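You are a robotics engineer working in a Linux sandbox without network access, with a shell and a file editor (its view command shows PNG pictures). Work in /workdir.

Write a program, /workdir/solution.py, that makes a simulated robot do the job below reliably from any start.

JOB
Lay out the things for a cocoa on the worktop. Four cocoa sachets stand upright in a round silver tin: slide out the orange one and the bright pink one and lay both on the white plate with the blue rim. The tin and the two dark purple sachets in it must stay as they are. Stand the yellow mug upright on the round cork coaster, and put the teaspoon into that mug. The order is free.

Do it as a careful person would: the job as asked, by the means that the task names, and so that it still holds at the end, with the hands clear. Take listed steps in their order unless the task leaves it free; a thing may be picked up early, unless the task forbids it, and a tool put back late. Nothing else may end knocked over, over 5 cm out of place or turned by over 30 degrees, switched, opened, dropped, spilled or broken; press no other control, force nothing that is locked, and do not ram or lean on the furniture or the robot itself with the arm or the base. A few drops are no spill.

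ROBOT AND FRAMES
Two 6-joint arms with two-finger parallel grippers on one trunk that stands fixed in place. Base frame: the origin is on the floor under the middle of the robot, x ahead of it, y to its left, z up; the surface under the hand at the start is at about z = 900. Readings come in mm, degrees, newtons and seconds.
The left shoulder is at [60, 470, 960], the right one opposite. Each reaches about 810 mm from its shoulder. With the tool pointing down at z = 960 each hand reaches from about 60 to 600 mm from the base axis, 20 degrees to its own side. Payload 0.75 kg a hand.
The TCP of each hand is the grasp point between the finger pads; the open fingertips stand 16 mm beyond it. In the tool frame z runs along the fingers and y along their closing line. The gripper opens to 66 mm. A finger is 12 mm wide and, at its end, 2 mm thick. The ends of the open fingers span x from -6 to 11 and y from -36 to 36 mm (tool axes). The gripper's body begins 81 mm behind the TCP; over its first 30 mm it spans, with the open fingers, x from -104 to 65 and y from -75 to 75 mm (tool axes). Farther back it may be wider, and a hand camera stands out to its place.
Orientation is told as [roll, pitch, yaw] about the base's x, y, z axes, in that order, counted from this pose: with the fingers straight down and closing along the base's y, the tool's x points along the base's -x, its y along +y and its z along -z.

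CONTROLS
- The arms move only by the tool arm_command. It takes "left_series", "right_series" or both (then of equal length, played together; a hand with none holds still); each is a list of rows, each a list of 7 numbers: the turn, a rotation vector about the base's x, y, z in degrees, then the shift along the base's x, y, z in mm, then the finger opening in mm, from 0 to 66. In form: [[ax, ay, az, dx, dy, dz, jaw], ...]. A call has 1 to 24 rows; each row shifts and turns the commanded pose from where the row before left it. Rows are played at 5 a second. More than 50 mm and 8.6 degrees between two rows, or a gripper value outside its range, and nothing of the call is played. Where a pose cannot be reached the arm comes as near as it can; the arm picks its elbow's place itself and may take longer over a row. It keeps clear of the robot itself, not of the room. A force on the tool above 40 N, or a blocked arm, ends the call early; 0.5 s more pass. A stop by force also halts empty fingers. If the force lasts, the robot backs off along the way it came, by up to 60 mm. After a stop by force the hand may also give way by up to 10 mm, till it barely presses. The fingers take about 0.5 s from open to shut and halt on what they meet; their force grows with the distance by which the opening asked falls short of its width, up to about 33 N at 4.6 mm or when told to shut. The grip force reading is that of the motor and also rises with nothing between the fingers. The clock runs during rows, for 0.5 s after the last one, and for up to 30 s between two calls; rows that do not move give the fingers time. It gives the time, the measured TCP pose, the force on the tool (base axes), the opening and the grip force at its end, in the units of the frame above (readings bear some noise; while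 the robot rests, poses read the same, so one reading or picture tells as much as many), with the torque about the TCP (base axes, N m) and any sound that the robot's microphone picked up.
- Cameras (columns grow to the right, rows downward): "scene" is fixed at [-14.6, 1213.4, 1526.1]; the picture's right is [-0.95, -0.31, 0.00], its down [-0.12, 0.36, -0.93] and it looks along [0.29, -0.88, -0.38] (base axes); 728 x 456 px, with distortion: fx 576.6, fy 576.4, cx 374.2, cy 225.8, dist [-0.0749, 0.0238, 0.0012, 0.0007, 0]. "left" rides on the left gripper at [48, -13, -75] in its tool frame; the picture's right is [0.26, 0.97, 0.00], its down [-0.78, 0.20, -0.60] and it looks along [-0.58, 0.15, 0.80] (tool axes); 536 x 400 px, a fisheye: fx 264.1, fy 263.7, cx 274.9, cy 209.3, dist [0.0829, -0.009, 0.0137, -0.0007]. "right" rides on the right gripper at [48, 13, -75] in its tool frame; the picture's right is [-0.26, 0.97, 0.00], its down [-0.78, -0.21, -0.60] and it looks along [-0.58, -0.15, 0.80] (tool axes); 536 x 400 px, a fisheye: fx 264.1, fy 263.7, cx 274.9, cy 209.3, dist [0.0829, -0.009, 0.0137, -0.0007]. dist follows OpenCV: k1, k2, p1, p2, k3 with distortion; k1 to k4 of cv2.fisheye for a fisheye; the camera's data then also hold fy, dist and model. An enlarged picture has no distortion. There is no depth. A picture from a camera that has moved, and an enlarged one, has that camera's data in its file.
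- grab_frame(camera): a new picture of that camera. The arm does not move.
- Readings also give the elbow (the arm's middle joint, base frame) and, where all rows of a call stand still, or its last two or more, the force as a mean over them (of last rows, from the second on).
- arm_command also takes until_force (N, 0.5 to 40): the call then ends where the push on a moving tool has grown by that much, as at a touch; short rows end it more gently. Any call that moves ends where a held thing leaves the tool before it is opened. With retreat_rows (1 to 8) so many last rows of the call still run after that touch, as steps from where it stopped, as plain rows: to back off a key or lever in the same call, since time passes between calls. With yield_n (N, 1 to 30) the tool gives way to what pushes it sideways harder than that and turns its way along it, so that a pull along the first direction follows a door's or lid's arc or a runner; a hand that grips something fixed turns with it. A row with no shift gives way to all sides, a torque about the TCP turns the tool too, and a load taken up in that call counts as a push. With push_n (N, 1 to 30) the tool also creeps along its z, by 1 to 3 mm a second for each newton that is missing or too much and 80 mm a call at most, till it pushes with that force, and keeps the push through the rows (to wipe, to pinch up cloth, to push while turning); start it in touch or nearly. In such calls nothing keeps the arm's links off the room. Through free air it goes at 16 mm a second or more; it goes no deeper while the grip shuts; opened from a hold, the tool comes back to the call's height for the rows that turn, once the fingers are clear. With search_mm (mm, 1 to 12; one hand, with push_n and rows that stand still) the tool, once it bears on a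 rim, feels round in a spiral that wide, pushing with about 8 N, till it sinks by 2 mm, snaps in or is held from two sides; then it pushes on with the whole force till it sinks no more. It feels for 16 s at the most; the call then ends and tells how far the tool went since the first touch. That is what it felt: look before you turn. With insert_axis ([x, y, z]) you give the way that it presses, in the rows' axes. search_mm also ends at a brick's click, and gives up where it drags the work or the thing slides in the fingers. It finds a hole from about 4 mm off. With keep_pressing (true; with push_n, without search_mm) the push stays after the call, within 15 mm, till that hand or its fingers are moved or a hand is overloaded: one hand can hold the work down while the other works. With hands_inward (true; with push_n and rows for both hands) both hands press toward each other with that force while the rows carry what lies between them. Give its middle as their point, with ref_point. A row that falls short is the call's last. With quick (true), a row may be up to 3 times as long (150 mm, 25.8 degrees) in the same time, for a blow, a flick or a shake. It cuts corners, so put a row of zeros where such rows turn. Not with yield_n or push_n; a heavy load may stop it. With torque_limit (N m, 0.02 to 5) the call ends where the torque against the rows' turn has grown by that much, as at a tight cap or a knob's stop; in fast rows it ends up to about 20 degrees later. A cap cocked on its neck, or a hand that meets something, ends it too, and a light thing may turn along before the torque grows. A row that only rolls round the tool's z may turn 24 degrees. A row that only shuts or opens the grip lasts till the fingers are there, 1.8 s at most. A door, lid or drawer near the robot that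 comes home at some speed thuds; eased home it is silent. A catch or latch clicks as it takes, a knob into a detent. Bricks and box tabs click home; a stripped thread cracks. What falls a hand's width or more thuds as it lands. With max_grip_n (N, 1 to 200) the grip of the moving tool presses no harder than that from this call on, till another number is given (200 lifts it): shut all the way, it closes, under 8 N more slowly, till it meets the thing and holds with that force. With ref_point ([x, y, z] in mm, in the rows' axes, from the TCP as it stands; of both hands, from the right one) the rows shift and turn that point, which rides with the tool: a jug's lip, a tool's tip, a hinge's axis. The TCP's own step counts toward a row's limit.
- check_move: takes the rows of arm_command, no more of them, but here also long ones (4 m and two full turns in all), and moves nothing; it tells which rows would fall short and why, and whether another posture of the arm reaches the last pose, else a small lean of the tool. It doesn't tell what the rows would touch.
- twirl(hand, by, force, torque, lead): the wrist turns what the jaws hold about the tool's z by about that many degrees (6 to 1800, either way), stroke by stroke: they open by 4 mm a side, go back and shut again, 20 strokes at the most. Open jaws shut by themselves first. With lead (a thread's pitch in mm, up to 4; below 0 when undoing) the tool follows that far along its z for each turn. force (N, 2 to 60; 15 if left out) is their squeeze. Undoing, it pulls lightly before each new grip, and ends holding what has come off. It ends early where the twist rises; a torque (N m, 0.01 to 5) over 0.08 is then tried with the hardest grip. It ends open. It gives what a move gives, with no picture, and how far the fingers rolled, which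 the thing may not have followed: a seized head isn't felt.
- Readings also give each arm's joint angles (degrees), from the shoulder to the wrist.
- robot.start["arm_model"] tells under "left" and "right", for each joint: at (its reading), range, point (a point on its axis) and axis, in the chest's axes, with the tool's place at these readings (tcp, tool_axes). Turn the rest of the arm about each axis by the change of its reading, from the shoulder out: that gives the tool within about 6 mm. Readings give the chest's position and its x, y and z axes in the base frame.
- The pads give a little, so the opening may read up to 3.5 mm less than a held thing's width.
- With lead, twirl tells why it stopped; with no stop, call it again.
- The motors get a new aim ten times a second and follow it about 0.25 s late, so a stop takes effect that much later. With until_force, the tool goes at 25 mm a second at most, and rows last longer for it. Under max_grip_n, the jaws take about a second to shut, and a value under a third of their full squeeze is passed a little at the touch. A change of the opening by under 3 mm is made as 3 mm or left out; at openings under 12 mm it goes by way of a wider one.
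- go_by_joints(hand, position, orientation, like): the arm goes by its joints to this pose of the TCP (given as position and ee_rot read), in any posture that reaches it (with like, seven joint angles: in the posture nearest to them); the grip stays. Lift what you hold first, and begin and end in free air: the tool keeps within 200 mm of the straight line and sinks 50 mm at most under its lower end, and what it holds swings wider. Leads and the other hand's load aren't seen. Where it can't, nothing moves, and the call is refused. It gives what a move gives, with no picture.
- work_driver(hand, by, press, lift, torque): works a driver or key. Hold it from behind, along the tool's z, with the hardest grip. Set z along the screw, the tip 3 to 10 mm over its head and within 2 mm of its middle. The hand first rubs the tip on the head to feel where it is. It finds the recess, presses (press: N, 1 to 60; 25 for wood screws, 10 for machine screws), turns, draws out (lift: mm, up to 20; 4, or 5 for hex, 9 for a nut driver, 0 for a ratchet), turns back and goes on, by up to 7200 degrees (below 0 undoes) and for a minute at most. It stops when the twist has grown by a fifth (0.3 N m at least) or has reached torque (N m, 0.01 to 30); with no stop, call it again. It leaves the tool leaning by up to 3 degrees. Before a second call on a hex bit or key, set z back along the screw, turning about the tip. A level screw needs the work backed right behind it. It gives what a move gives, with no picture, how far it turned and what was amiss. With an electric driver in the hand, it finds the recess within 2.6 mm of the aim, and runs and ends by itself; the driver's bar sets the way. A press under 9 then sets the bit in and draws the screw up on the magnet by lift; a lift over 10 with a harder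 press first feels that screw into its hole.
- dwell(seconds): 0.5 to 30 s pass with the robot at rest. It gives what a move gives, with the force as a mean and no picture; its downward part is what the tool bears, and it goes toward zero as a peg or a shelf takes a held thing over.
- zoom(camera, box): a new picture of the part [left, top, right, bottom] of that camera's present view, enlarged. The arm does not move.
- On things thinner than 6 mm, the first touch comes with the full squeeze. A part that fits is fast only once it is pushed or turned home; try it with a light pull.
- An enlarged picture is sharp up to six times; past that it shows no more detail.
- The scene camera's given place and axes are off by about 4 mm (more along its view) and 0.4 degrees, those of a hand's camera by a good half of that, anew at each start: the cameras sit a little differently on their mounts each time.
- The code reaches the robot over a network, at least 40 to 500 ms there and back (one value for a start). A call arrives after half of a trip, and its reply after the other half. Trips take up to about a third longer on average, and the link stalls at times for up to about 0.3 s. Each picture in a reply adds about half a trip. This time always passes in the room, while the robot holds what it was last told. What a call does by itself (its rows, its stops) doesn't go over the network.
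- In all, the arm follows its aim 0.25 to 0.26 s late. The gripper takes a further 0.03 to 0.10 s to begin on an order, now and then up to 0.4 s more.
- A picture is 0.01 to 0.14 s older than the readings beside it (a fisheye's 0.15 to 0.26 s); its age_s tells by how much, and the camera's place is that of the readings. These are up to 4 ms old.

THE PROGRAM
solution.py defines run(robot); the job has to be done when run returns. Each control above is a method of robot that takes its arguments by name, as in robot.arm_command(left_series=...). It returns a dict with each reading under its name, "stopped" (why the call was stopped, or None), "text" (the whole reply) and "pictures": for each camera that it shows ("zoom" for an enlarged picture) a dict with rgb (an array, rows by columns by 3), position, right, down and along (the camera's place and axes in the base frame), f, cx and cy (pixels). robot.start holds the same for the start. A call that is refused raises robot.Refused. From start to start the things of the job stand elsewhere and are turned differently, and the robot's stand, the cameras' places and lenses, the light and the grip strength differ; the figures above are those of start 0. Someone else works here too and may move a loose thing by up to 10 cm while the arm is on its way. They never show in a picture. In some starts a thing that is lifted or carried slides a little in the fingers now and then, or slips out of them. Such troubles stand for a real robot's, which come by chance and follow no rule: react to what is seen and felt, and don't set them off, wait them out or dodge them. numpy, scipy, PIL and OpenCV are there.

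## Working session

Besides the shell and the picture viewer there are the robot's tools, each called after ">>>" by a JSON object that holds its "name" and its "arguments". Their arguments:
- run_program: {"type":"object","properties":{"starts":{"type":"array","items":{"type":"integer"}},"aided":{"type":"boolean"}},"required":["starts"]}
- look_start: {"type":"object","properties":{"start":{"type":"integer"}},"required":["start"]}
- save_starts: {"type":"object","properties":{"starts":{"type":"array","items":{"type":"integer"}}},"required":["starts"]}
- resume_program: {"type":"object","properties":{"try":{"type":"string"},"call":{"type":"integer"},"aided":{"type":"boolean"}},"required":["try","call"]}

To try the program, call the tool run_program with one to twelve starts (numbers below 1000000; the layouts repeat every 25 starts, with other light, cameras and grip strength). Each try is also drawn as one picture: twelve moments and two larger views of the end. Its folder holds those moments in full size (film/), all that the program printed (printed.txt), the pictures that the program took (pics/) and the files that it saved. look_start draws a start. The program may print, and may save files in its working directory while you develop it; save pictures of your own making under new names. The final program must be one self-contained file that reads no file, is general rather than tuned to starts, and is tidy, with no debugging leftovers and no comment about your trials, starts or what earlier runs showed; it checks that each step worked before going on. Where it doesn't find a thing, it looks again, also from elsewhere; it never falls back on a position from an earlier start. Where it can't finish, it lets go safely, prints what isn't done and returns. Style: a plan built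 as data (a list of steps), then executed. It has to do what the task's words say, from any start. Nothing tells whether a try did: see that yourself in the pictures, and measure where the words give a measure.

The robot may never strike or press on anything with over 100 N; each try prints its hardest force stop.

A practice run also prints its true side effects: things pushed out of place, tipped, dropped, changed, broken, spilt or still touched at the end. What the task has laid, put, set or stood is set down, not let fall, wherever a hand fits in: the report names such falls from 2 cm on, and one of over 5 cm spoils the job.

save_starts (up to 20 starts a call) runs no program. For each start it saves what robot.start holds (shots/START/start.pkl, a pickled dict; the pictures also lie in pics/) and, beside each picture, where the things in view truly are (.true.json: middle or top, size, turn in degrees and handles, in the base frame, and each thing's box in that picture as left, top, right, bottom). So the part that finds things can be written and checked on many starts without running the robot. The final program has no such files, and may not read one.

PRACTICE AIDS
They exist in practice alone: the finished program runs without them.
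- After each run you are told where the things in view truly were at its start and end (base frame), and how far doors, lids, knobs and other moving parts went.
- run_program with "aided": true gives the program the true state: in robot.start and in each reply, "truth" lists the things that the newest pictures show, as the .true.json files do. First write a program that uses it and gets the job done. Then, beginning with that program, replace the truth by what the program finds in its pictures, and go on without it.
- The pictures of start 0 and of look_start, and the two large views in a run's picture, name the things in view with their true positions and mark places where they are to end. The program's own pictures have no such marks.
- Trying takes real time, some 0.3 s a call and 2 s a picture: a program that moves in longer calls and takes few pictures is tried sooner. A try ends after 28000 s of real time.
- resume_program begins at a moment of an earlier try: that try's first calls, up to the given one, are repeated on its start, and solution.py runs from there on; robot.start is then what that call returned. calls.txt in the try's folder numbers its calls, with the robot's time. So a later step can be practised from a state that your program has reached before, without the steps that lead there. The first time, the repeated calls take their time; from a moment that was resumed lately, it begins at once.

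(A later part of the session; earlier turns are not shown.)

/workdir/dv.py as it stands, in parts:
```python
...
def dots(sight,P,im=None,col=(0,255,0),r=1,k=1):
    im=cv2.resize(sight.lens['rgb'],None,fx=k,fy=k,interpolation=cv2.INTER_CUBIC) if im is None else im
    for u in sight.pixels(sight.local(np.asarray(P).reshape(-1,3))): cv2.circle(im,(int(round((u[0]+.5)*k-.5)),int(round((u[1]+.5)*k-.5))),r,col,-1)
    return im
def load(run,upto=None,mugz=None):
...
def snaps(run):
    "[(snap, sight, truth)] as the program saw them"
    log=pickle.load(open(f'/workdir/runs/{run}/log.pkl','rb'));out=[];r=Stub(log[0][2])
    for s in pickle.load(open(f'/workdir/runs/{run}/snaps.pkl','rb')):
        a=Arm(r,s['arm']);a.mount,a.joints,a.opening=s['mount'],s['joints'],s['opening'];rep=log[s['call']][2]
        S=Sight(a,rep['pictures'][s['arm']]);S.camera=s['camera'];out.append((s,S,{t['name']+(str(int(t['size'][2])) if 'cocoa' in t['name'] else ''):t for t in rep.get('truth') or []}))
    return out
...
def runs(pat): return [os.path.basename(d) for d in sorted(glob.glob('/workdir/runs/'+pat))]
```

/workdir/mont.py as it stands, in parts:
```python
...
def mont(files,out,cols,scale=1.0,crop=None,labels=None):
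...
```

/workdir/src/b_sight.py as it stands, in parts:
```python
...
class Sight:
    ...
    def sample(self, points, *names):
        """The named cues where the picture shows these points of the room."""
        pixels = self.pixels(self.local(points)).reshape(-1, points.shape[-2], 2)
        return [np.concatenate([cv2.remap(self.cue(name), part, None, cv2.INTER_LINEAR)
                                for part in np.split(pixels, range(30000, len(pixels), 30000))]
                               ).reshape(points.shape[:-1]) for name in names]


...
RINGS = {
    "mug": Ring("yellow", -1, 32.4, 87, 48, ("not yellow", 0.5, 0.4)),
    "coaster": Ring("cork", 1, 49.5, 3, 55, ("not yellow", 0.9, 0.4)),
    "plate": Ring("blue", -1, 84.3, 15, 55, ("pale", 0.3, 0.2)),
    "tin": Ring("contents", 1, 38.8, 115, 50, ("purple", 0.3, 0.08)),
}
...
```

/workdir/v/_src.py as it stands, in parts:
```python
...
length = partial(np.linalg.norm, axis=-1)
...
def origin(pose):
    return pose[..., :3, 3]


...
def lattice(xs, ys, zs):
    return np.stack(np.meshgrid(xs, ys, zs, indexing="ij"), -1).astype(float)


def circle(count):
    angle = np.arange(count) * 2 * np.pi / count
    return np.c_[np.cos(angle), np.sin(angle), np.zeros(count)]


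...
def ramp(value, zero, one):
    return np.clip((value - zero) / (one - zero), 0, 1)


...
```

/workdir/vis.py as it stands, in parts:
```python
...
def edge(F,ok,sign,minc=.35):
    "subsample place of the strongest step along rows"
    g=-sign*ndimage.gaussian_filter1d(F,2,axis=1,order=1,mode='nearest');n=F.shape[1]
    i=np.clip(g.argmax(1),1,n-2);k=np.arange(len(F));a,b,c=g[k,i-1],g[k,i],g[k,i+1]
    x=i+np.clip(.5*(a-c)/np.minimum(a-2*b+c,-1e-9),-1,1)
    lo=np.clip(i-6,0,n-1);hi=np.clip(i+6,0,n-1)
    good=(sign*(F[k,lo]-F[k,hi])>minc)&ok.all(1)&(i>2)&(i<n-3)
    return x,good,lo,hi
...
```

```bash
cd /workdir && cat runs/008_start6/dev.txt | cut -c1-130 | sed -n 1,200p; cat runs/008_start6/printed.txt | cut -c1-200
```

```text
#4 travel r [ 330 -215 1135] h45 t15 r0 err [ 1.1  1.3 -3.1] o 66.1
#5 look {'mug': [431, -240, 987], 'coaster': [425, -82, 903]} 279.0
#7 travel r [ 380 -100 1140] h68 t43 r180 err [ 1.2 -2.2 -3. ] o 66.1
#8 look {'coaster': [424, -77, 903], 'tin': [420, 56, 1015]} 279.0
#9 travel r [ 410 -290 1140] h50 t43 r180 err [-2.4  0.4 -0.9] o 66.1
#10 look {'mug': [429, -237, 987], 'coaster': [425, -76, 903]} 279.0
#13 travel l [ 330  300 1125] h-40 t10 r30 err [ 1.  -1.1 -0.8] o 66.1
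#14 look {'plate': [329, 320, 915]} 279.0
#16 travel l [ 350  320 1140] h-60 t43 r170 err [ 1.6  1.3 -1.5] o 66.1
#17 look {'plate': [341, 347, 915]} 279.0
#18 travel l [ 390  140 1150] h-66 t43 r180 err [-0.2  2.5 -2.4] o 66.1
#19 look {'coaster': [421, -77, 903], 'tin': [416, 56, 1015]} 279.0
#20 travel l [ 385  123 1097] h-65 t54 r-180 err [ 2.  -3.8 -4.3] o 66.1
#21 look {'coaster': [422, -77, 903], 'tin': [416, 56, 1015]} 279.0
#22  grip l 34.0 -> 33.9 N 0.1
#23  glide l [ 399   98 1058] h-69 t51 r-180 err [-2.   2.2  4.2] o 33.9 
#24  glide l [ 399   98 1058] h-69 t51 r-180 err [-1.  -1.2 -0. ] o 33.9 
#26  glide l [ 403   87 1039] h-69 t51 r-180 err [-1.  -1.5 -1.5] o 33.9 
#27  glide l [ 403   87 1039] h-69 t51 r-180 err [-0.5 -0.7 -2.9] o 33.9 
#28  glide l [ 403   87 1039] h-69 t51 r-180 err [-0.3 -1.1 -0.7] o 33.9 
#29  glide l [ 403   87 1039] h-69 t51 r-180 err [-0.2 -0.5  1.4] o 33.9 
#30  grip l 0 -> 21.3 N 10.1
#30 HOLD pink sachet w24.0 [ 408.6   76.3 1047.7]
#31  glide l [ 405   85 1076] h-69 t51 r-179 err [ 0.5 -0.1 -1.1] o 21.3 
#32  glide l [ 407   78 1173] h-69 t51 r-179 err [0.5 2.2 0.7] o 21.3 
#33 travel l [314 281 977] h90 t35 r0 err [ 0.8 -0.9  0.1] o 21.3
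#35 travel l [ 320  362 1093] h-45 t18 r-165 err [-2.1  0.2  4.4] o 21.3
#36 look {'plate': [339, 347, 915]} 279.0
#37 travel l [301 289 977] h75 t35 r0 err [-0.2 -0.5 -2.5] o 21.3
#39  glide l [301 289 944] h75 t35 r0 err [ 1.  -0.3  0.1] o 21.3 
#40  glide l [301 289 932] h75 t35 r0 err [-0.7  0.8  0.5] o 21.3 
#41  grip l 34.0 -> 33.9 N 0.1
#42  glide l [ 294  263 1003] h75 t35 r0 err [0.2 0.6 0.8] o 34.3 
#43 travel l [ 322  363 1058] h-45 t18 r-165 err [-3.2  1.1  0.2] o 66.1
#44 look {'plate': [338, 346, 915]} 279.0
#45 travel l [ 392   96 1141] h-63 t29 r-153 err [ 5.1  0.4 -5.2] o 66.1
#46 look {'coaster': [423, -77, 903], 'tin': [417, 55, 1015]} 279.0
#48 travel l [ 349   43 1094] h5 t52 r179 err [-2.4 -0.4 -3.1] o 66.1
#49 look {'coaster': [423, -78, 903], 'tin': [418, 55, 1015]} 279.0
#50  grip l 34.0 -> 33.2 N 0.0
#51  glide l [ 374   37 1046] h23 t63 r-179 err [-0.2 -0.8  1.2] o 33.2 
#53  glide l [ 386   42 1030] h23 t63 r-179 err [-0.2 -0.4 -0.9] o 33.2 
#54  grip l 0 -> 21.3 N 9.8
#54 HOLD orange sachet w24.0 [ 396.8   45.8 1035.6]
#55  glide l [ 388   41 1058] h24 t63 r-178 err [ 0.5 -0.1 -1.6] o 21.3 
#56  glide l [ 392   40 1155] h24 t63 r-178 err [-1.   0.6 -1. ] o 21.3 
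#58 travel l [375 395 976] h-106 t25 r1 err [6.1 4.3 4.4] o 21.3
#60 travel l [ 319  334 1048] h30 t18 r-165 err [ 0.4 -0.8  2. ] o 21.3
#61 look {'plate': [338, 346, 915]} 279.0
#62 travel l [375 395 976] h-106 t25 r1 err [ 1.2 -2.5 -0.8] o 21.3
#64  glide l [375 395 943] h-106 t25 r1 err [-2.   0.9 -1.1] o 21.3 
#65  glide l [375 395 943] h-106 t25 r1 err [-1.2  0.8 -0.4] o 21.3 
#66  glide l [375 395 931] h-106 t25 r1 err [-1.3  0.7  1.3] o 21.3 
#67  grip l 34.0 -> 34.3 N 0.0
#68  glide l [ 380  414 1006] h-106 t25 r1 err [-0.5  1.3 -0.1] o 34.3 
#69 travel l [ 323  329 1058] h45 t18 r-165 err [-1.6  0.3  0.8] o 66.1
#70 look {'plate': [338, 346, 915]} 279.0
#73 travel r [ 416 -263 1124] h60 t18 r165 err [ 3.2 -0.6 -6.8] o 66.1
#74 look {'mug': [425, -239, 987], 'coaster': [422, -78, 903]} 279.0
#75 travel r [ 393 -240 1059] h95 t11 r-153 err [1.9 0.9 0.6] o 66.1
#76 look {'mug': [425, -239, 987]} 279.0
#77  grip r 30 -> 30.1 N 0.0
#78  glide r [ 393 -233 1003] h95 t11 r-153 err [ 3.6 -0.8  0.9] o 30.1 
#79  glide r [ 393 -233 1003] h95 t11 r-153 err [ 0.7 -0.5 -3.4] o 30.1 
#80  glide r [ 393 -233 1003] h95 t11 r-153 err [-0.8  0.7  0.3] o 30.1 
#82  glide r [ 392 -230  980] h95 t11 r-153 err [-1.4  0.7  2.2] o 30.1 
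#83  glide r [ 392 -230  980] h95 t11 r-153 err [-1.2  0.6  0.8] o 30.1 
#84  grip r 0 -> 3.8 N 32.8
#84 HOLD mug w5.0 [ 423.8 -238.7  987.4]
#85  glide r [ 392 -230 1000] h95 t11 r-153 err [ 0.1 -0.6 -6.9] o 3.8 
#86  glide r [ 392 -230 1000] h95 t11 r-153 err [-0.2 -0.9 -2. ] o 3.8 
#87  glide r [ 388  -80 1000] h115 t11 r-153 err [ 0.3  0.6 -1.1] o 3.8 
#88 HOLD mug w5.0 [ 421.1  -76.9 1006. ]
#89  glide r [389 -81 997] h115 t11 r-153 err [-1.7 -1.  -2.7] o 3.8 
#90  glide r [389 -81 997] h115 t11 r-153 err [1.2 1.1 1. ] o 3.8 
#91  glide r [389 -81 981] h115 t11 r-153 err [ 0.6 -0.8  6. ] o 3.8 
#92  grip r 30 -> 29.7 N 0.0
#93  glide r [ 393  -91 1066] h112 t11 r-156 err [-2.2 -1.5  2.4] o 29.7 
#94 travel r [ 384  -64 1087] h3 t17 r76 err [ 1.2 -1.1 -0.5] o 65.8
#95 look {'mug': [427, -78, 992], 'coaster': [422, -77, 903]} 306.0
#97 travel l [ 366  169 1033] h-90 t18 r-165 err [ 2.2 -5.2 -8.1] o 66.1
#98 look {} 306.0
#99 travel l [330 145 990] h-0 t32 r-0 err [-2.8  2.   2.4] o 66.1
#100 look {} 306.0
#101  grip l 26 -> 25.9 N 0.1
#102  glide l [350 145 939] h-0 t32 r-0 err [-0.4  1.7 -2.4] o 25.9 
#103  glide l [350 145 939] h-0 t32 r-0 err [ 0.7  0.3 -0.4] o 25.9 
#105  glide l [358 145 923] h-0 t32 r-0 err [0.3 1.3 0.1] o 25.9 
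#106  glide l [358 145 923] h-0 t32 r-0 err [-0.6  0.6 -1.3] o 25.9 
#107  glide l [358 145 923] h-0 t32 r-0 err [-0.9 -0.1 -1.2] o 25.9 
#108  glide l [358 145 923] h-0 t32 r-0 err [-0.3 -0.7  0.7] o 25.9 
#109  glide l [358 145 914] h-0 t32 r-0 err [ 0.1 -0.2  6.8] o 26.2 
#110  grip l 0 -> 7.3 N 32.2
#110 HOLD spoon w7.2 [436.9 145.3 903.4]
#111  glide l [358 145 953] h-0 t32 r-0 err [-0.6  0.1  1.1] o 7.3 
#113 travel l [ 326 -161  948] h-60 t32 r-0 err [ 0.  -2.1 -3.2] o 7.3
#114  glide l [ 326 -161  930] h-60 t32 r-0 err [ 0.2  3.5 -9.7] o 7.3 STOP
#114 recover TROUBLE the left hand was stopped
#117 travel l [ 373  -47 1089] h-25 t38 r167 err [ 0.4  1.  -4.9] o 7.3
#118 look {'tin': [417, 54, 1015]} 306.0
#119 travel l [ 309 -116 1022] h-52 t29 r139 err [ 0.9 -0.6  6.3] o 7.3
#120 look {'coaster': [422, -77, 903]} 306.0
#121 travel l [ 315  138 1073] h30 t18 r-165 err [-4.6  5.  -3.8] o 7.3
#122 look {'plate': [338, 346, 915], 'tin': [417, 54, 1015]} 306.0
#123 travel l [ 324  330 1073] h60 t18 r-165 err [-0.2  0.1  1.9] o 7.3
#124 look {'plate': [338, 346, 915]} 306.0
#125 travel l [ 287  -19 1065] h-27 t29 r-178 err [ 1.1  1.6 -4.4] o 7.3
#126 look {'tin': [417, 55, 1015]} 306.0
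#127 travel l [ 313 -144 1037] h-65 t44 r139 err [ 0.9 -1.3 -2.1] o 7.3
#128 look {'coaster': [422, -77, 903]} 306.0
#129 travel l [ 423  175 1072] h-11 t15 r152 err [ 1.1 -1.7 -1.4] o 7.3
#130 look {'plate': [338, 346, 915]} 306.0
#131 travel l [ 427  334 1073] h45 t18 r-165 err [ -7.8 -11.4   5.5] o 7.3
#132 look {} 306.0
#133 travel l [ 336  -39 1091] h-14 t40 r-147 err [14.3  7.  -5.1] o 7.3
#134 look {} 306.0
#135 travel l [ 354 -170 1027] h-39 t53 r-176 err [-3.3 -0.2 -3. ] o 7.3
#136 look {'mug': [427, -77, 992]} 306.0
#138 travel l [ 307 -160  948] h-75 t32 r-0 err [ 2.9 -2.1  4.4] o 7.3
#139  glide l [ 307 -160  930] h-75 t32 r-0 err [ 0.9  2.6 -9.7] o 7.3 
#140  glide l [ 307 -160  930] h-75 t32 r-0 err [-0.4  0.5 -3.5] o 7.3 
#141  glide l [ 307 -160  930] h-75 t32 r-0 err [0.1 0.2 1.8] o 7.3 
#142  glide l [ 307 -160  916] h-75 t32 r-0 err [-0.3 -2.6  3.4] o 7.3 
#143  grip l 26 -> 25.9 N 0.0
#144  glide l [ 295 -138  991] h-76 t33 r-0 err [ 0.3 -0.7 -2.9] o 26.2 
#147 travel r [ 413 -121 1103] h73 t27 r147 err [  4.2  -1.6 -11.4] o 65.8
#148 look {'mug': [427, -77, 992], 'coaster': [422, -78, 903]} 303.0
#149 travel r [ 319 -196 1037] h105 t18 r165 err [ 0.1  0.8 -1.5] o 65.8
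#150 look {'coaster': [422, -78, 903]} 303.0
#152 travel r [ 325 -230  993] h105 t24 r0 err [1.5 1.3 2.9] o 65.8
#153 look {} 303.0
#154  grip r 26 -> 25.9 N 0.1
#155  glide r [ 322 -216  940] h105 t24 r-0 err [ 1.   0.8 -0.9] o 25.9 
#157  glide r [ 320 -210  923] h105 t24 r-0 err [ 1.3 -0.   0.2] o 25.9 
#158  glide r [ 320 -210  923] h105 t24 r-0 err [-0.1  0.5  0.4] o 25.9 
#159  glide r [ 320 -210  914] h105 t24 r-0 err [0.2 1.2 4.5] o 26.2 
#160  grip r 0 -> 11.9 N 32.8
#160 HOLD spoon w12.1 [ 326.4 -233.2  900.2]
#161  glide r [ 320 -210  953] h105 t24 r-0 err [-0.8 -0.  -0.7] o 11.9 
#163 travel r [ 413  -77 1128] h-0 t66 r180 err [-1.  -3.7 -4.8] o 11.9
#164  glide r [ 413  -77 1128] h-0 t66 r180 err [ 0.6 -0.6  1.6] o 11.9 
#166  glide r [ 413  -77 1032] h-0 t66 r180 err [0.  3.9 5. ] o 11.9 
#167  glide r [ 413  -77 1032] h-0 t66 r180 err [ 0.5  0.5 -2.7] o 11.9 
#168  glide r [ 413  -77 1032] h-0 t66 r180 err [ 1.2 -0.6 -0.6] o 11.9 
#169  glide r [ 413  -77 1020] h-0 t66 r180 err [1.6 0.3 0.7] o 11.9 
#170  grip r 26 -> 25.9 N 0.0
#171  glide r [ 368  -76 1068] h0 t66 r180 err [ 2.  -0.7 -1.1] o 25.9 
#172 travel r [ 384  -89 1103] h8 t26 r-170 err [ 0.  -0.8  0.9] o 66.1
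#173 look {'mug': [428, -77, 992], 'coaster': [423, -78, 903], 'tin': [418, 54, 1015]} 303.0
the pink sachet on the plate True
the orange sachet on the plate True
the mug on the coaster True
Trouble: no way to put the spoon into the mug.
  #114 t=243 arm_command: stopped in row 3 (left hand): the force on the tool passed its limit at 40 N (the readings are from after the stop); the commanded pose is now the measured one ['stops so far
Trouble: the left hand was stopped.
  #115 t=244 go_by_joints: None ['stops so far: 1, the hardest at 40 N']
  #116 t=249 arm_command: None ['stops so far: 1, the hardest at 40 N']
  #117 t=250 arm_command: None ['stops so far: 1, the hardest at 40 N']
  #119 t=253 arm_command: None ['stops so far: 1, the hardest at 40 N']
  #121 t=258 arm_command: None ['stops so far: 1, the hardest at 40 N']
  #123 t=262 arm_command: None ['stops so far: 1, the hardest at 40 N']
  #125 t=267 arm_command: None ['stops so far: 1, the hardest at 40 N']
  #127 t=271 arm_command: None ['stops so far: 1, the hardest at 40 N']
  #129 t=278 arm_command: None ['stops so far: 1, the hardest at 40 N']
  #131 t=282 arm_command: None ['stops so far: 1, the hardest at 40 N']
  #133 t=287 arm_command: None ['stops so far: 1, the hardest at 40 N']
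  #135 t=292 arm_command: None ['stops so far: 1, the hardest at 40 N']
Trouble: the spoon was not found.
  #137 t=300 arm_command: None ['stops so far: 1, the hardest at 40 N']
  #138 t=301 arm_command: None ['stops so far: 1, the hardest at 40 N']
  #139 t=302 arm_command: None ['stops so far: 1, the hardest at 40 N']
  #140 t=304 arm_command: None ['stops so far: 1, the hardest at 40 N']
  #141 t=305 arm_command: None ['stops so far: 1, the hardest at 40 N']
  #142 t=307 arm_command: None ['stops so far: 1, the hardest at 40 N']
  #143 t=308 arm_command: None ['stops so far: 1, the hardest at 40 N']
  #144 t=310 arm_command: None ['stops so far: 1, the hardest at 40 N']
  #145 t=316 arm_command: None ['stops so far: 1, the hardest at 40 N']
  #146 t=318 arm_command: None ['stops so far: 1, the hardest at 40 N']
  #147 t=322 arm_command: None ['stops so far: 1, the hardest at 40 N']
  #149 t=324 arm_command: None ['stops so far: 1, the hardest at 40 N']
  #151 t=332 arm_command: None ['stops so far: 1, the hardest at 40 N']
  #152 t=333 arm_command: None ['stops so far: 1, the hardest at 40 N']
  #154 t=336 arm_command: None ['stops so far: 1, the hardest at 40 N']
  #155 t=338 arm_command: None ['stops so far: 1, the hardest at 40 N']
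  #157 t=340 arm_command: None ['stops so far: 1, the hardest at 40 N']
  #158 t=341 arm_command: None ['stops so far: 1, the hardest at 40 N']
  #159 t=342 arm_command: None ['stops so far: 1, the hardest at 40 N']
  #160 t=344 arm_command: None ['stops so far: 1, the hardest at 40 N']
  #161 t=346 arm_command: None ['stops so far: 1, the hardest at 40 N']
  #163 t=352 arm_command: None ['stops so far: 1, the hardest at 40 N']
  #164 t=353 arm_command: None ['stops so far: 1, the hardest at 40 N']
  #166 t=356 arm_command: None ['stops so far: 1, the hardest at 40 N']
  #167 t=357 arm_command: None ['stops so far: 1, the hardest at 40 N']
  #168 t=358 arm_command: None ['stops so far: 1, the hardest at 40 N']
  #169 t=360 arm_command: None ['stops so far: 1, the hardest at 40 N']
  #170 t=361 arm_command: None ['stops so far: 1, the hardest at 40 N']
  #171 t=363 arm_command: None ['stops so far: 1, the hardest at 40 N']
  #172 t=366 arm_command: None ['stops so far: 1, the hardest at 40 N']
the spoon in the mug True
  #174 t=372 arm_command: None ['stops so far: 1, the hardest at 40 N']
  #175 t=377 arm_command: None ['stops so far: 1, the hardest at 40 N']
real 1911 s, cpu 58 s, robot 377 s, 176 calls
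```

```bash
cd /workdir && cat > t26.py <<'E'
from dv import *
ims=[]
for run in ['008_start13','008_start23','008_start6']:
    sn=snaps(run)
    for s,S,t in sn[-4:]: 
        ims.append(S.lens['rgb']); print(run,s['call'],s['arm'],s['held'] and s['held'][0],s['opening'])
from PIL import Image
Image.fromarray(np.vstack([np.hstack(ims[i:i+4]) for i in range(0,12,4)])).resize((1715,960)).save('v/a.png')
E
python3 t26.py; cat mont.py
```

```text
008_start13 92 left None 25.8
008_start13 97 left spoon 12.8
008_start13 103 left spoon 12.8
008_start13 113 right None 65.9
008_start23 101 left None 26.0
008_start23 107 left spoon 12.3
008_start23 111 left spoon 12.3
008_start23 119 right None 65.7
008_start6 156 right None 25.9
008_start6 162 right spoon 11.9
008_start6 165 right spoon 11.9
008_start6 173 right None 66.1
import sys
from PIL import Image, ImageDraw
def mont(files,out,cols,scale=1.0,crop=None,labels=None):
    ims=[Image.open(f).convert('RGB') if isinstance(f,str) else Image.fromarray(f) for f in files]
    if crop: ims=[i.crop(crop) for i in ims]
    ims=[i.resize((int(i.width*scale),int(i.height*scale)),Image.LANCZOS) for i in ims]
    w=max(i.width for i in ims);h=max(i.height for i in ims)
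    rows=(len(ims)+cols-1)//cols
    M=Image.new('RGB',(w*cols,h*rows))
    for k,i in enumerate(ims):
        M.paste(i,((k%cols)*w,(k//cols)*h))
        l=labels[k] if labels else (files[k][-28:] if isinstance(files[k],str) else str(k))
        ImageDraw.Draw(M).text(((k%cols)*w+3,(k//cols)*h+3),l,fill=(0,255,0))
    M.save(out)
if __name__=='__main__':
    mont(sys.argv[4:],sys.argv[1],int(sys.argv[2]),float(sys.argv[3]))
```

View /workdir/v/a.png

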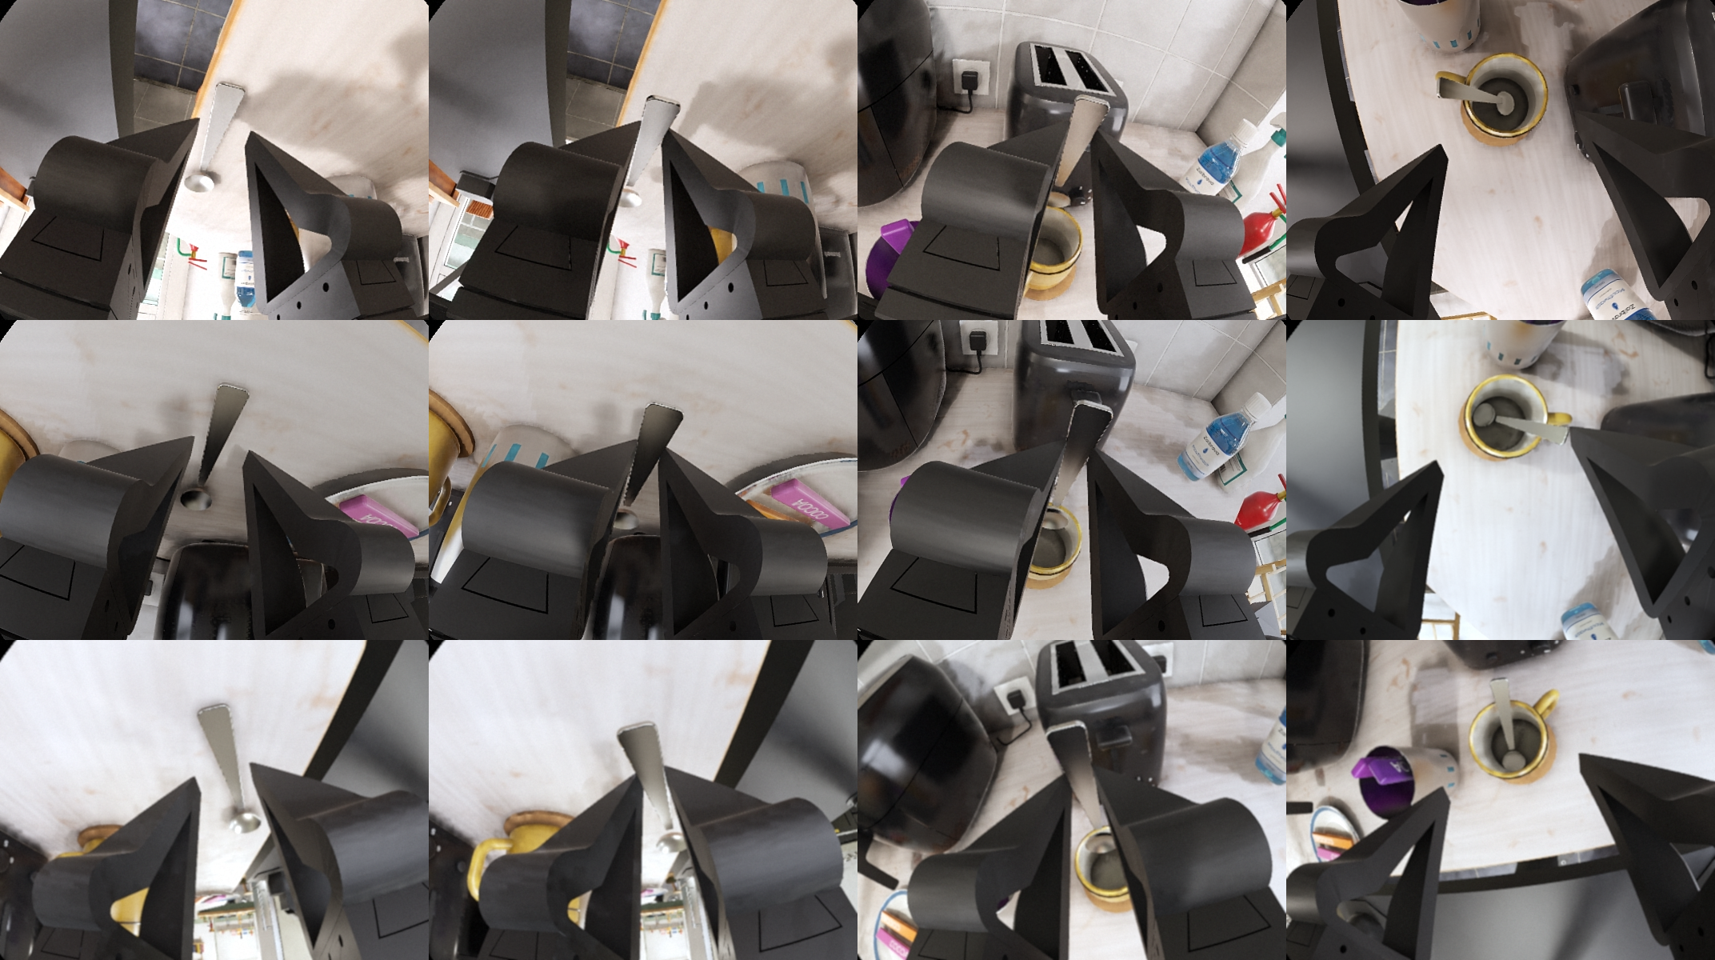

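```bash
cd /workdir && cat t25.py; cat > t27.py <<'E'
from dv import *
ims=[];lab=[]
for run in runs('008*'):
    for s,S,t in snaps(run):
        if s['held'] and 'sachet' in s['held'][0] and s['pose'][2,3]<1000:
            ring=RINGS['plate'];m=s['marks']['plate'];tol=9
            radii = ring.radius + ring.side * np.linspace(-tol - 2, tol + 2, 15)
            P=m + circle(48)[:, None] * radii[:, None]
            cue, visible = S.sample(P, ring.cue, "open");edge = (np.maximum.accumulate(cue, 1) - cue).max(1) > 0.25;shown = visible.min(1) > 0.5
            im=dots(S,P[shown&edge,7],r=2);im=dots(S,P[shown&~edge,7],im,(255,0,0),r=2);ims.append(im);lab.append('%s %d %.2f %d'%(run,s['call'],edge[shown].mean(),shown.sum()))
mont(ims,'v/a.png',4,0.8,labels=lab)
E
python3 t27.py
```

```text
from dv import *
def share(sight, ring, middle, tolerance):
    radii = ring.radius + ring.side * np.linspace(-tolerance - 2, tolerance + 2, 15)
    cue, visible = sight.sample(middle + circle(48)[:, None] * radii[:, None], ring.cue, "open")
    edge = (np.maximum.accumulate(cue, 1) - cue).max(1) > 0.25
    shown = visible.min(1) > 0.5
    return '%d:%.2f'%(shown.sum(),edge[shown].mean() if shown.any() else -1)
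for run in runs('008*'):
    for s,S,tr in snaps(run):
        k=None
        if s['held'] and 'sachet' in s['held'][0] and s['pose'][2,3]<1000: k,tol='plate',9
        elif s['close_in'] and not s['held'] and length(origin(s['pose'])-s['marks']['mug'])<55: k,tol='mug',5
        elif s['held'] and s['held'][0]=='spoon' and length((origin(s['pose'])-s['marks']['mug'])[:2])<25: k,tol='mug',7
        if k: print(run,s['call'],k,share(S,RINGS[k],s['marks'][k],tol),'|',*[share(S,RINGS[k],s['marks'][k]+d,tol) for d in 25*circle(4)])
```

View /workdir/v/a.png

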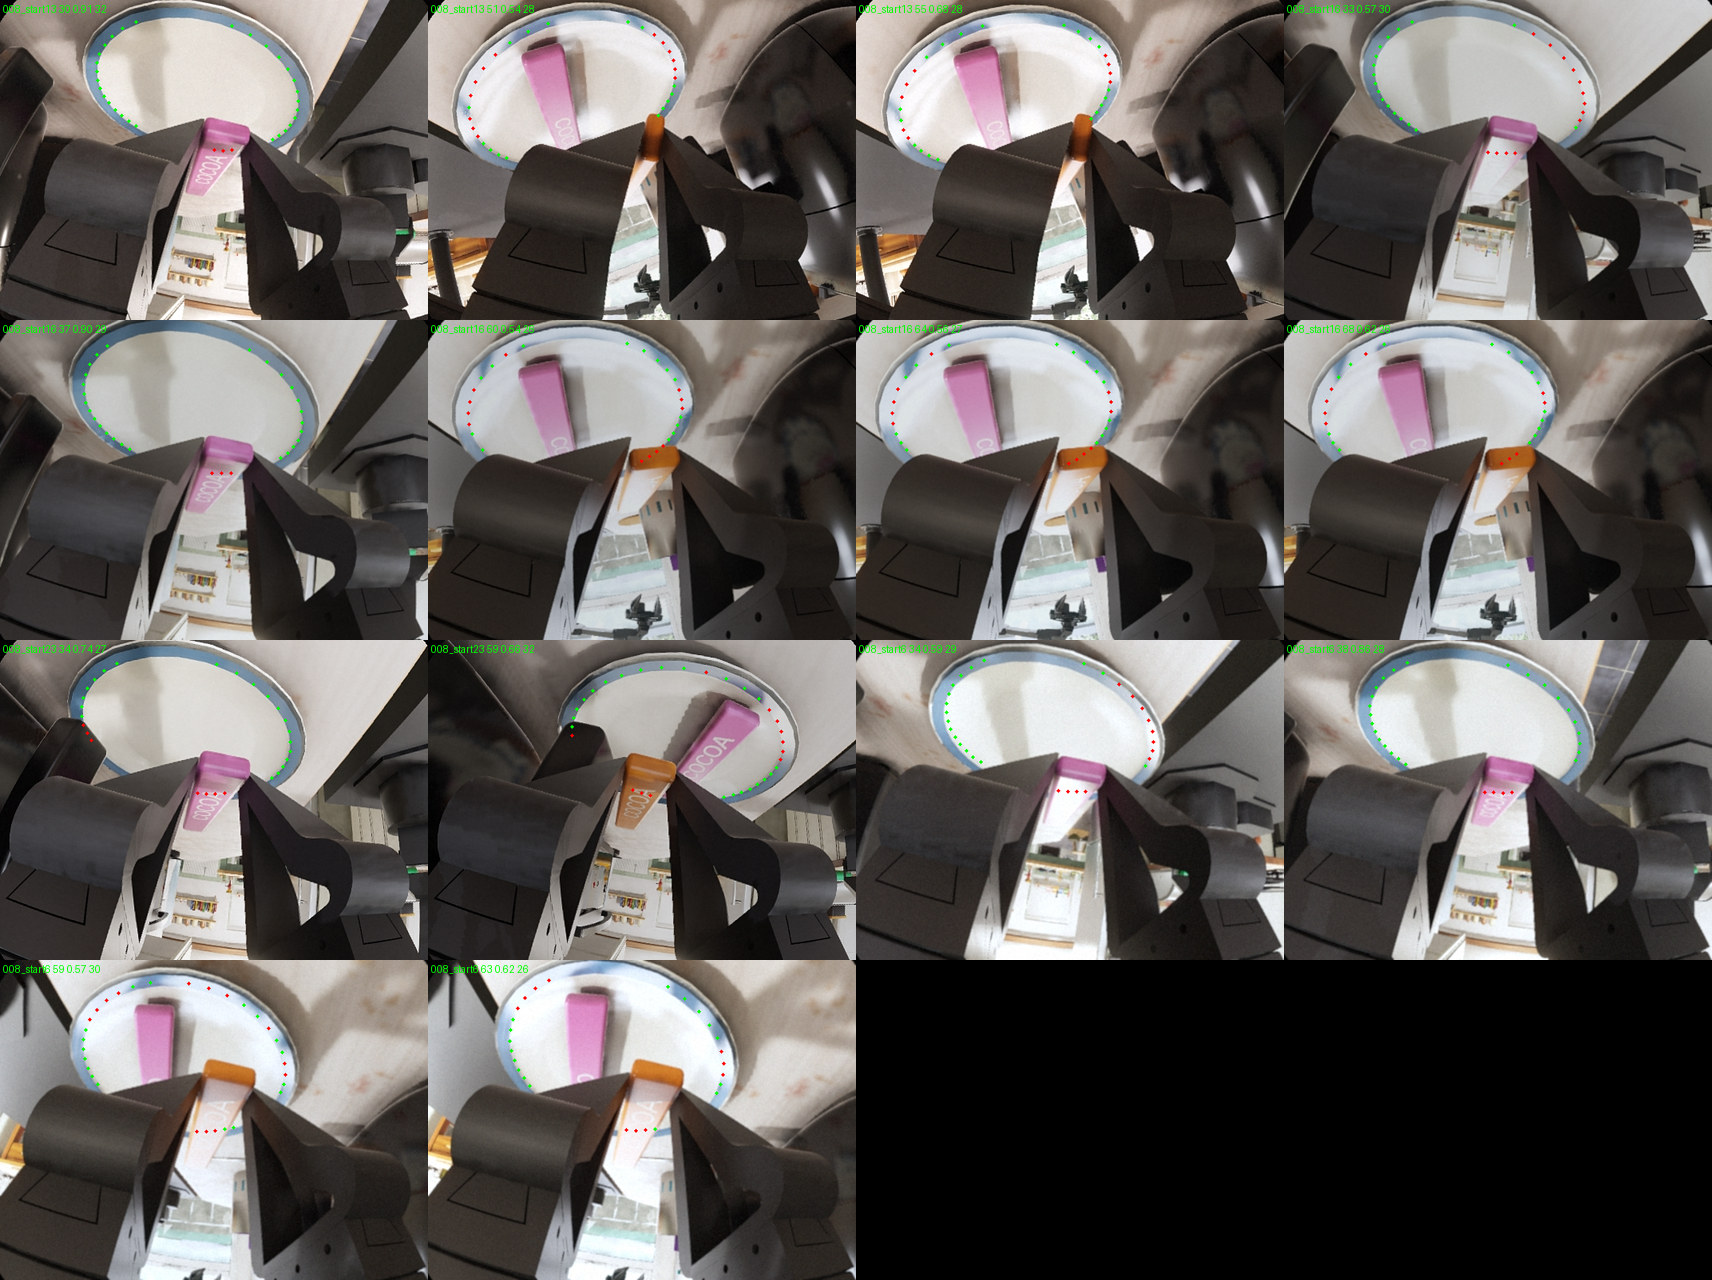

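```bash
cd /workdir && cat > t25.py <<'E'
from dv import *
def shares(sight, ring, middle, tolerance):
    steps = tolerance * np.arange(-6, 7)
    offsets = lattice(steps, steps, [0]).reshape(-1, 1, 1, 3)
    radii = ring.radius + ring.side * np.linspace(-tolerance, tolerance, 11)
    cue, visible = sight.sample(middle + offsets + circle(48)[:, None] * radii[:, None], ring.cue, "open")
    shown = visible.min(-1) > 0.5
    edge = ramp((np.maximum.accumulate(cue, -1) - cue).max(-1), 0.08, 0.3)
    share = (edge * shown).sum(1) / np.maximum(shown.sum(1), 10)
    here=len(share)//2
    return '%d:%.2f/%.2f'%(shown[here].sum(),share[here],share.max())
for run in runs('008*'):
    for s,S,tr in snaps(run):
        k=None
        if s['held'] and 'sachet' in s['held'][0] and s['pose'][2,3]<1000: k,tol='plate',11
        elif s['close_in'] and not s['held'] and length(origin(s['pose'])-s['marks']['mug'])<55: k,tol='mug',7
        elif s['held'] and s['held'][0]=='spoon' and length((origin(s['pose'])-s['marks']['mug'])[:2])<25: k,tol='mug',9
        if k: print(run,s['call'],k,shares(S,RINGS[k],s['marks'][k],tol),'|',*[shares(S,RINGS[k],s['marks'][k]+d,tol) for d in 22*circle(4)],'|',*[shares(S,RINGS[k],s['marks'][k]+d,tol) for d in 60*circle(4)])
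E
python3 t25.py
```

```text
008_start13 30 plate 33:0.91/0.91 | 33:0.15/0.91 33:0.44/0.91 31:0.16/0.91 29:0.53/0.91 | 34:0.09/0.91 27:0.15/0.91 29:0.07/0.91 28:0.15/0.91
008_start13 51 plate 28:0.68/0.69 | 27:0.13/0.69 22:0.40/0.69 25:0.22/0.69 29:0.35/0.69 | 29:0.07/0.66 23:0.07/0.71 17:0.08/0.68 20:0.15/0.71
008_start13 55 plate 28:0.71/0.72 | 26:0.17/0.72 22:0.44/0.72 25:0.25/0.72 28:0.39/0.72 | 28:0.06/0.70 20:0.08/0.75 16:0.08/0.70 19:0.16/0.73
008_start13 70 mug 26:1.00/1.00 | 14:0.29/1.00 28:0.44/1.00 30:0.42/1.00 19:0.16/1.00 | 11:0.18/0.61 20:0.44/0.78 33:0.24/0.63 21:0.10/0.36
008_start16 33 plate 30:0.59/0.63 | 29:0.08/0.63 31:0.36/0.63 33:0.17/0.63 28:0.40/0.63 | 24:0.04/0.64 24:0.11/0.63 30:0.03/0.64 27:0.11/0.63
008_start16 37 plate 29:0.90/0.90 | 30:0.10/0.90 32:0.44/0.90 28:0.11/0.90 28:0.58/0.90 | 30:0.10/0.90 26:0.13/0.89 28:0.04/0.90 26:0.18/0.90
008_start16 60 plate 26:0.57/0.58 | 26:0.10/0.58 17:0.46/0.58 24:0.23/0.58 30:0.20/0.58 | 30:0.05/0.58 12:0.22/0.61 13:0.09/0.58 25:0.13/0.62
008_start16 64 plate 27:0.61/0.61 | 26:0.12/0.61 16:0.54/0.61 22:0.25/0.61 29:0.21/0.61 | 29:0.02/0.61 13:0.29/0.63 15:0.07/0.62 23:0.13/0.61
008_start16 68 plate 26:0.62/0.62 | 26:0.11/0.62 18:0.40/0.62 26:0.23/0.62 29:0.22/0.62 | 28:0.04/0.55 13:0.17/0.61 15:0.08/0.58 25:0.14/0.64
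008_start16 87 mug 30:0.26/1.00 | 24:0.07/1.00 32:0.34/0.40 30:0.12/0.51 11:0.03/1.00 | 13:0.48/1.00 28:0.00/0.37 18:0.00/0.30 0:0.00/1.00
008_start16 105 mug 26:1.00/1.00 | 31:0.16/1.00 15:0.30/1.00 16:0.19/1.00 33:0.20/1.00 | 48:0.13/0.31 3:0.10/0.51 18:0.12/0.41 42:0.14/0.32
008_start23 34 plate 27:0.74/0.77 | 26:0.19/0.77 28:0.29/0.77 30:0.10/0.77 25:0.41/0.77 | 25:0.12/0.79 23:0.00/0.81 31:0.06/0.78 26:0.12/0.81
008_start23 59 plate 32:0.68/0.68 | 31:0.23/0.68 29:0.28/0.68 33:0.22/0.68 28:0.28/0.68 | 27:0.11/0.65 24:0.08/0.62 29:0.08/0.65 23:0.06/0.63
008_start23 77 mug 33:1.00/1.00 | 25:0.23/1.00 24:0.33/1.00 28:0.16/1.00 15:0.33/1.00 | 19:0.16/0.61 21:0.29/0.44 29:0.21/0.35 17:0.00/0.50
008_start23 111 mug 18:1.00/1.00 | 17:0.37/1.00 4:0.00/1.00 22:0.34/1.00 14:0.43/1.00 | 12:0.17/1.00 3:0.00/0.88 17:0.27/1.00 13:0.76/1.00
008_start6 34 plate 29:0.64/0.68 | 29:0.25/0.68 31:0.35/0.68 30:0.20/0.68 28:0.28/0.68 | 26:0.04/0.71 23:0.17/0.68 29:0.06/0.71 26:0.10/0.69
008_start6 38 plate 28:0.86/0.87 | 31:0.16/0.87 30:0.38/0.87 27:0.11/0.87 27:0.54/0.87 | 29:0.10/0.90 27:0.04/0.88 29:0.07/0.90 27:0.19/0.88
008_start6 59 plate 30:0.71/0.71 | 29:0.22/0.71 25:0.40/0.71 29:0.19/0.71 28:0.26/0.71 | 31:0.10/0.69 22:0.16/0.68 22:0.07/0.70 17:0.00/0.70
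008_start6 63 plate 26:0.68/0.71 | 28:0.11/0.71 24:0.50/0.71 25:0.07/0.71 29:0.24/0.71 | 27:0.07/0.66 21:0.15/0.70 25:0.05/0.67 20:0.00/0.70
008_start6 81 mug 28:1.00/1.00 | 30:0.21/1.00 27:0.30/1.00 27:0.19/1.00 9:0.40/1.00 | 21:0.29/0.47 27:0.28/0.45 20:0.10/0.32 0:0.00/0.50
008_start6 165 mug 14:0.84/0.94 | 13:0.23/0.97 13:0.54/0.88 23:0.31/0.89 3:0.01/0.90 | 9:0.20/0.90 8:0.73/0.91 19:0.08/0.79 0:0.00/0.84
```

```bash
cd /workdir && cat > t28.py <<'E'
from dv import *
R=[]
for run in runs(sys.argv[1]):
    if not os.path.exists(f'runs/{run}/log.pkl'): continue
    log=pickle.load(open(f'runs/{run}/log.pkl','rb'))
    for i,(n,kw,r) in enumerate(log):
        if n=='arm_command' and 'refused' not in r:
            h='left' if 'left_series' in kw else 'right'
            R.append((r[h+'_joint angles'][3],r[h+'_joint angles'][5],length(np.array(r[h+'_contact_force'])),r[h+'_position'][2]))
R=np.array(R)
for lo,hi in ((0,24),(24,28),(28,32),(32,36),(36,42),(42,50),(50,70),(70,100),(100,180)):
    m=(R[:,0]>=lo)&(R[:,0]<hi)
    if m.any(): print(lo,hi,m.sum(),np.percentile(R[m,2],[50,90,100]))
E
python3 t28.py '00[78]*'
```

```text
0 24 1 [30.5 30.5 30.5]
24 28 1 [31.9 31.9 31.9]
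28 32 1 [33. 33. 33.]
32 36 7 [31.7 37.  38.9]
36 42 10 [30.2 34.5 39.2]
42 50 13 [27.3 30.8 33. ]
50 70 72 [20.6 26.9 29.2]
70 100 271 [11.2 18.4 23.3]
100 180 230 [11.7 15.2 19.2]
```

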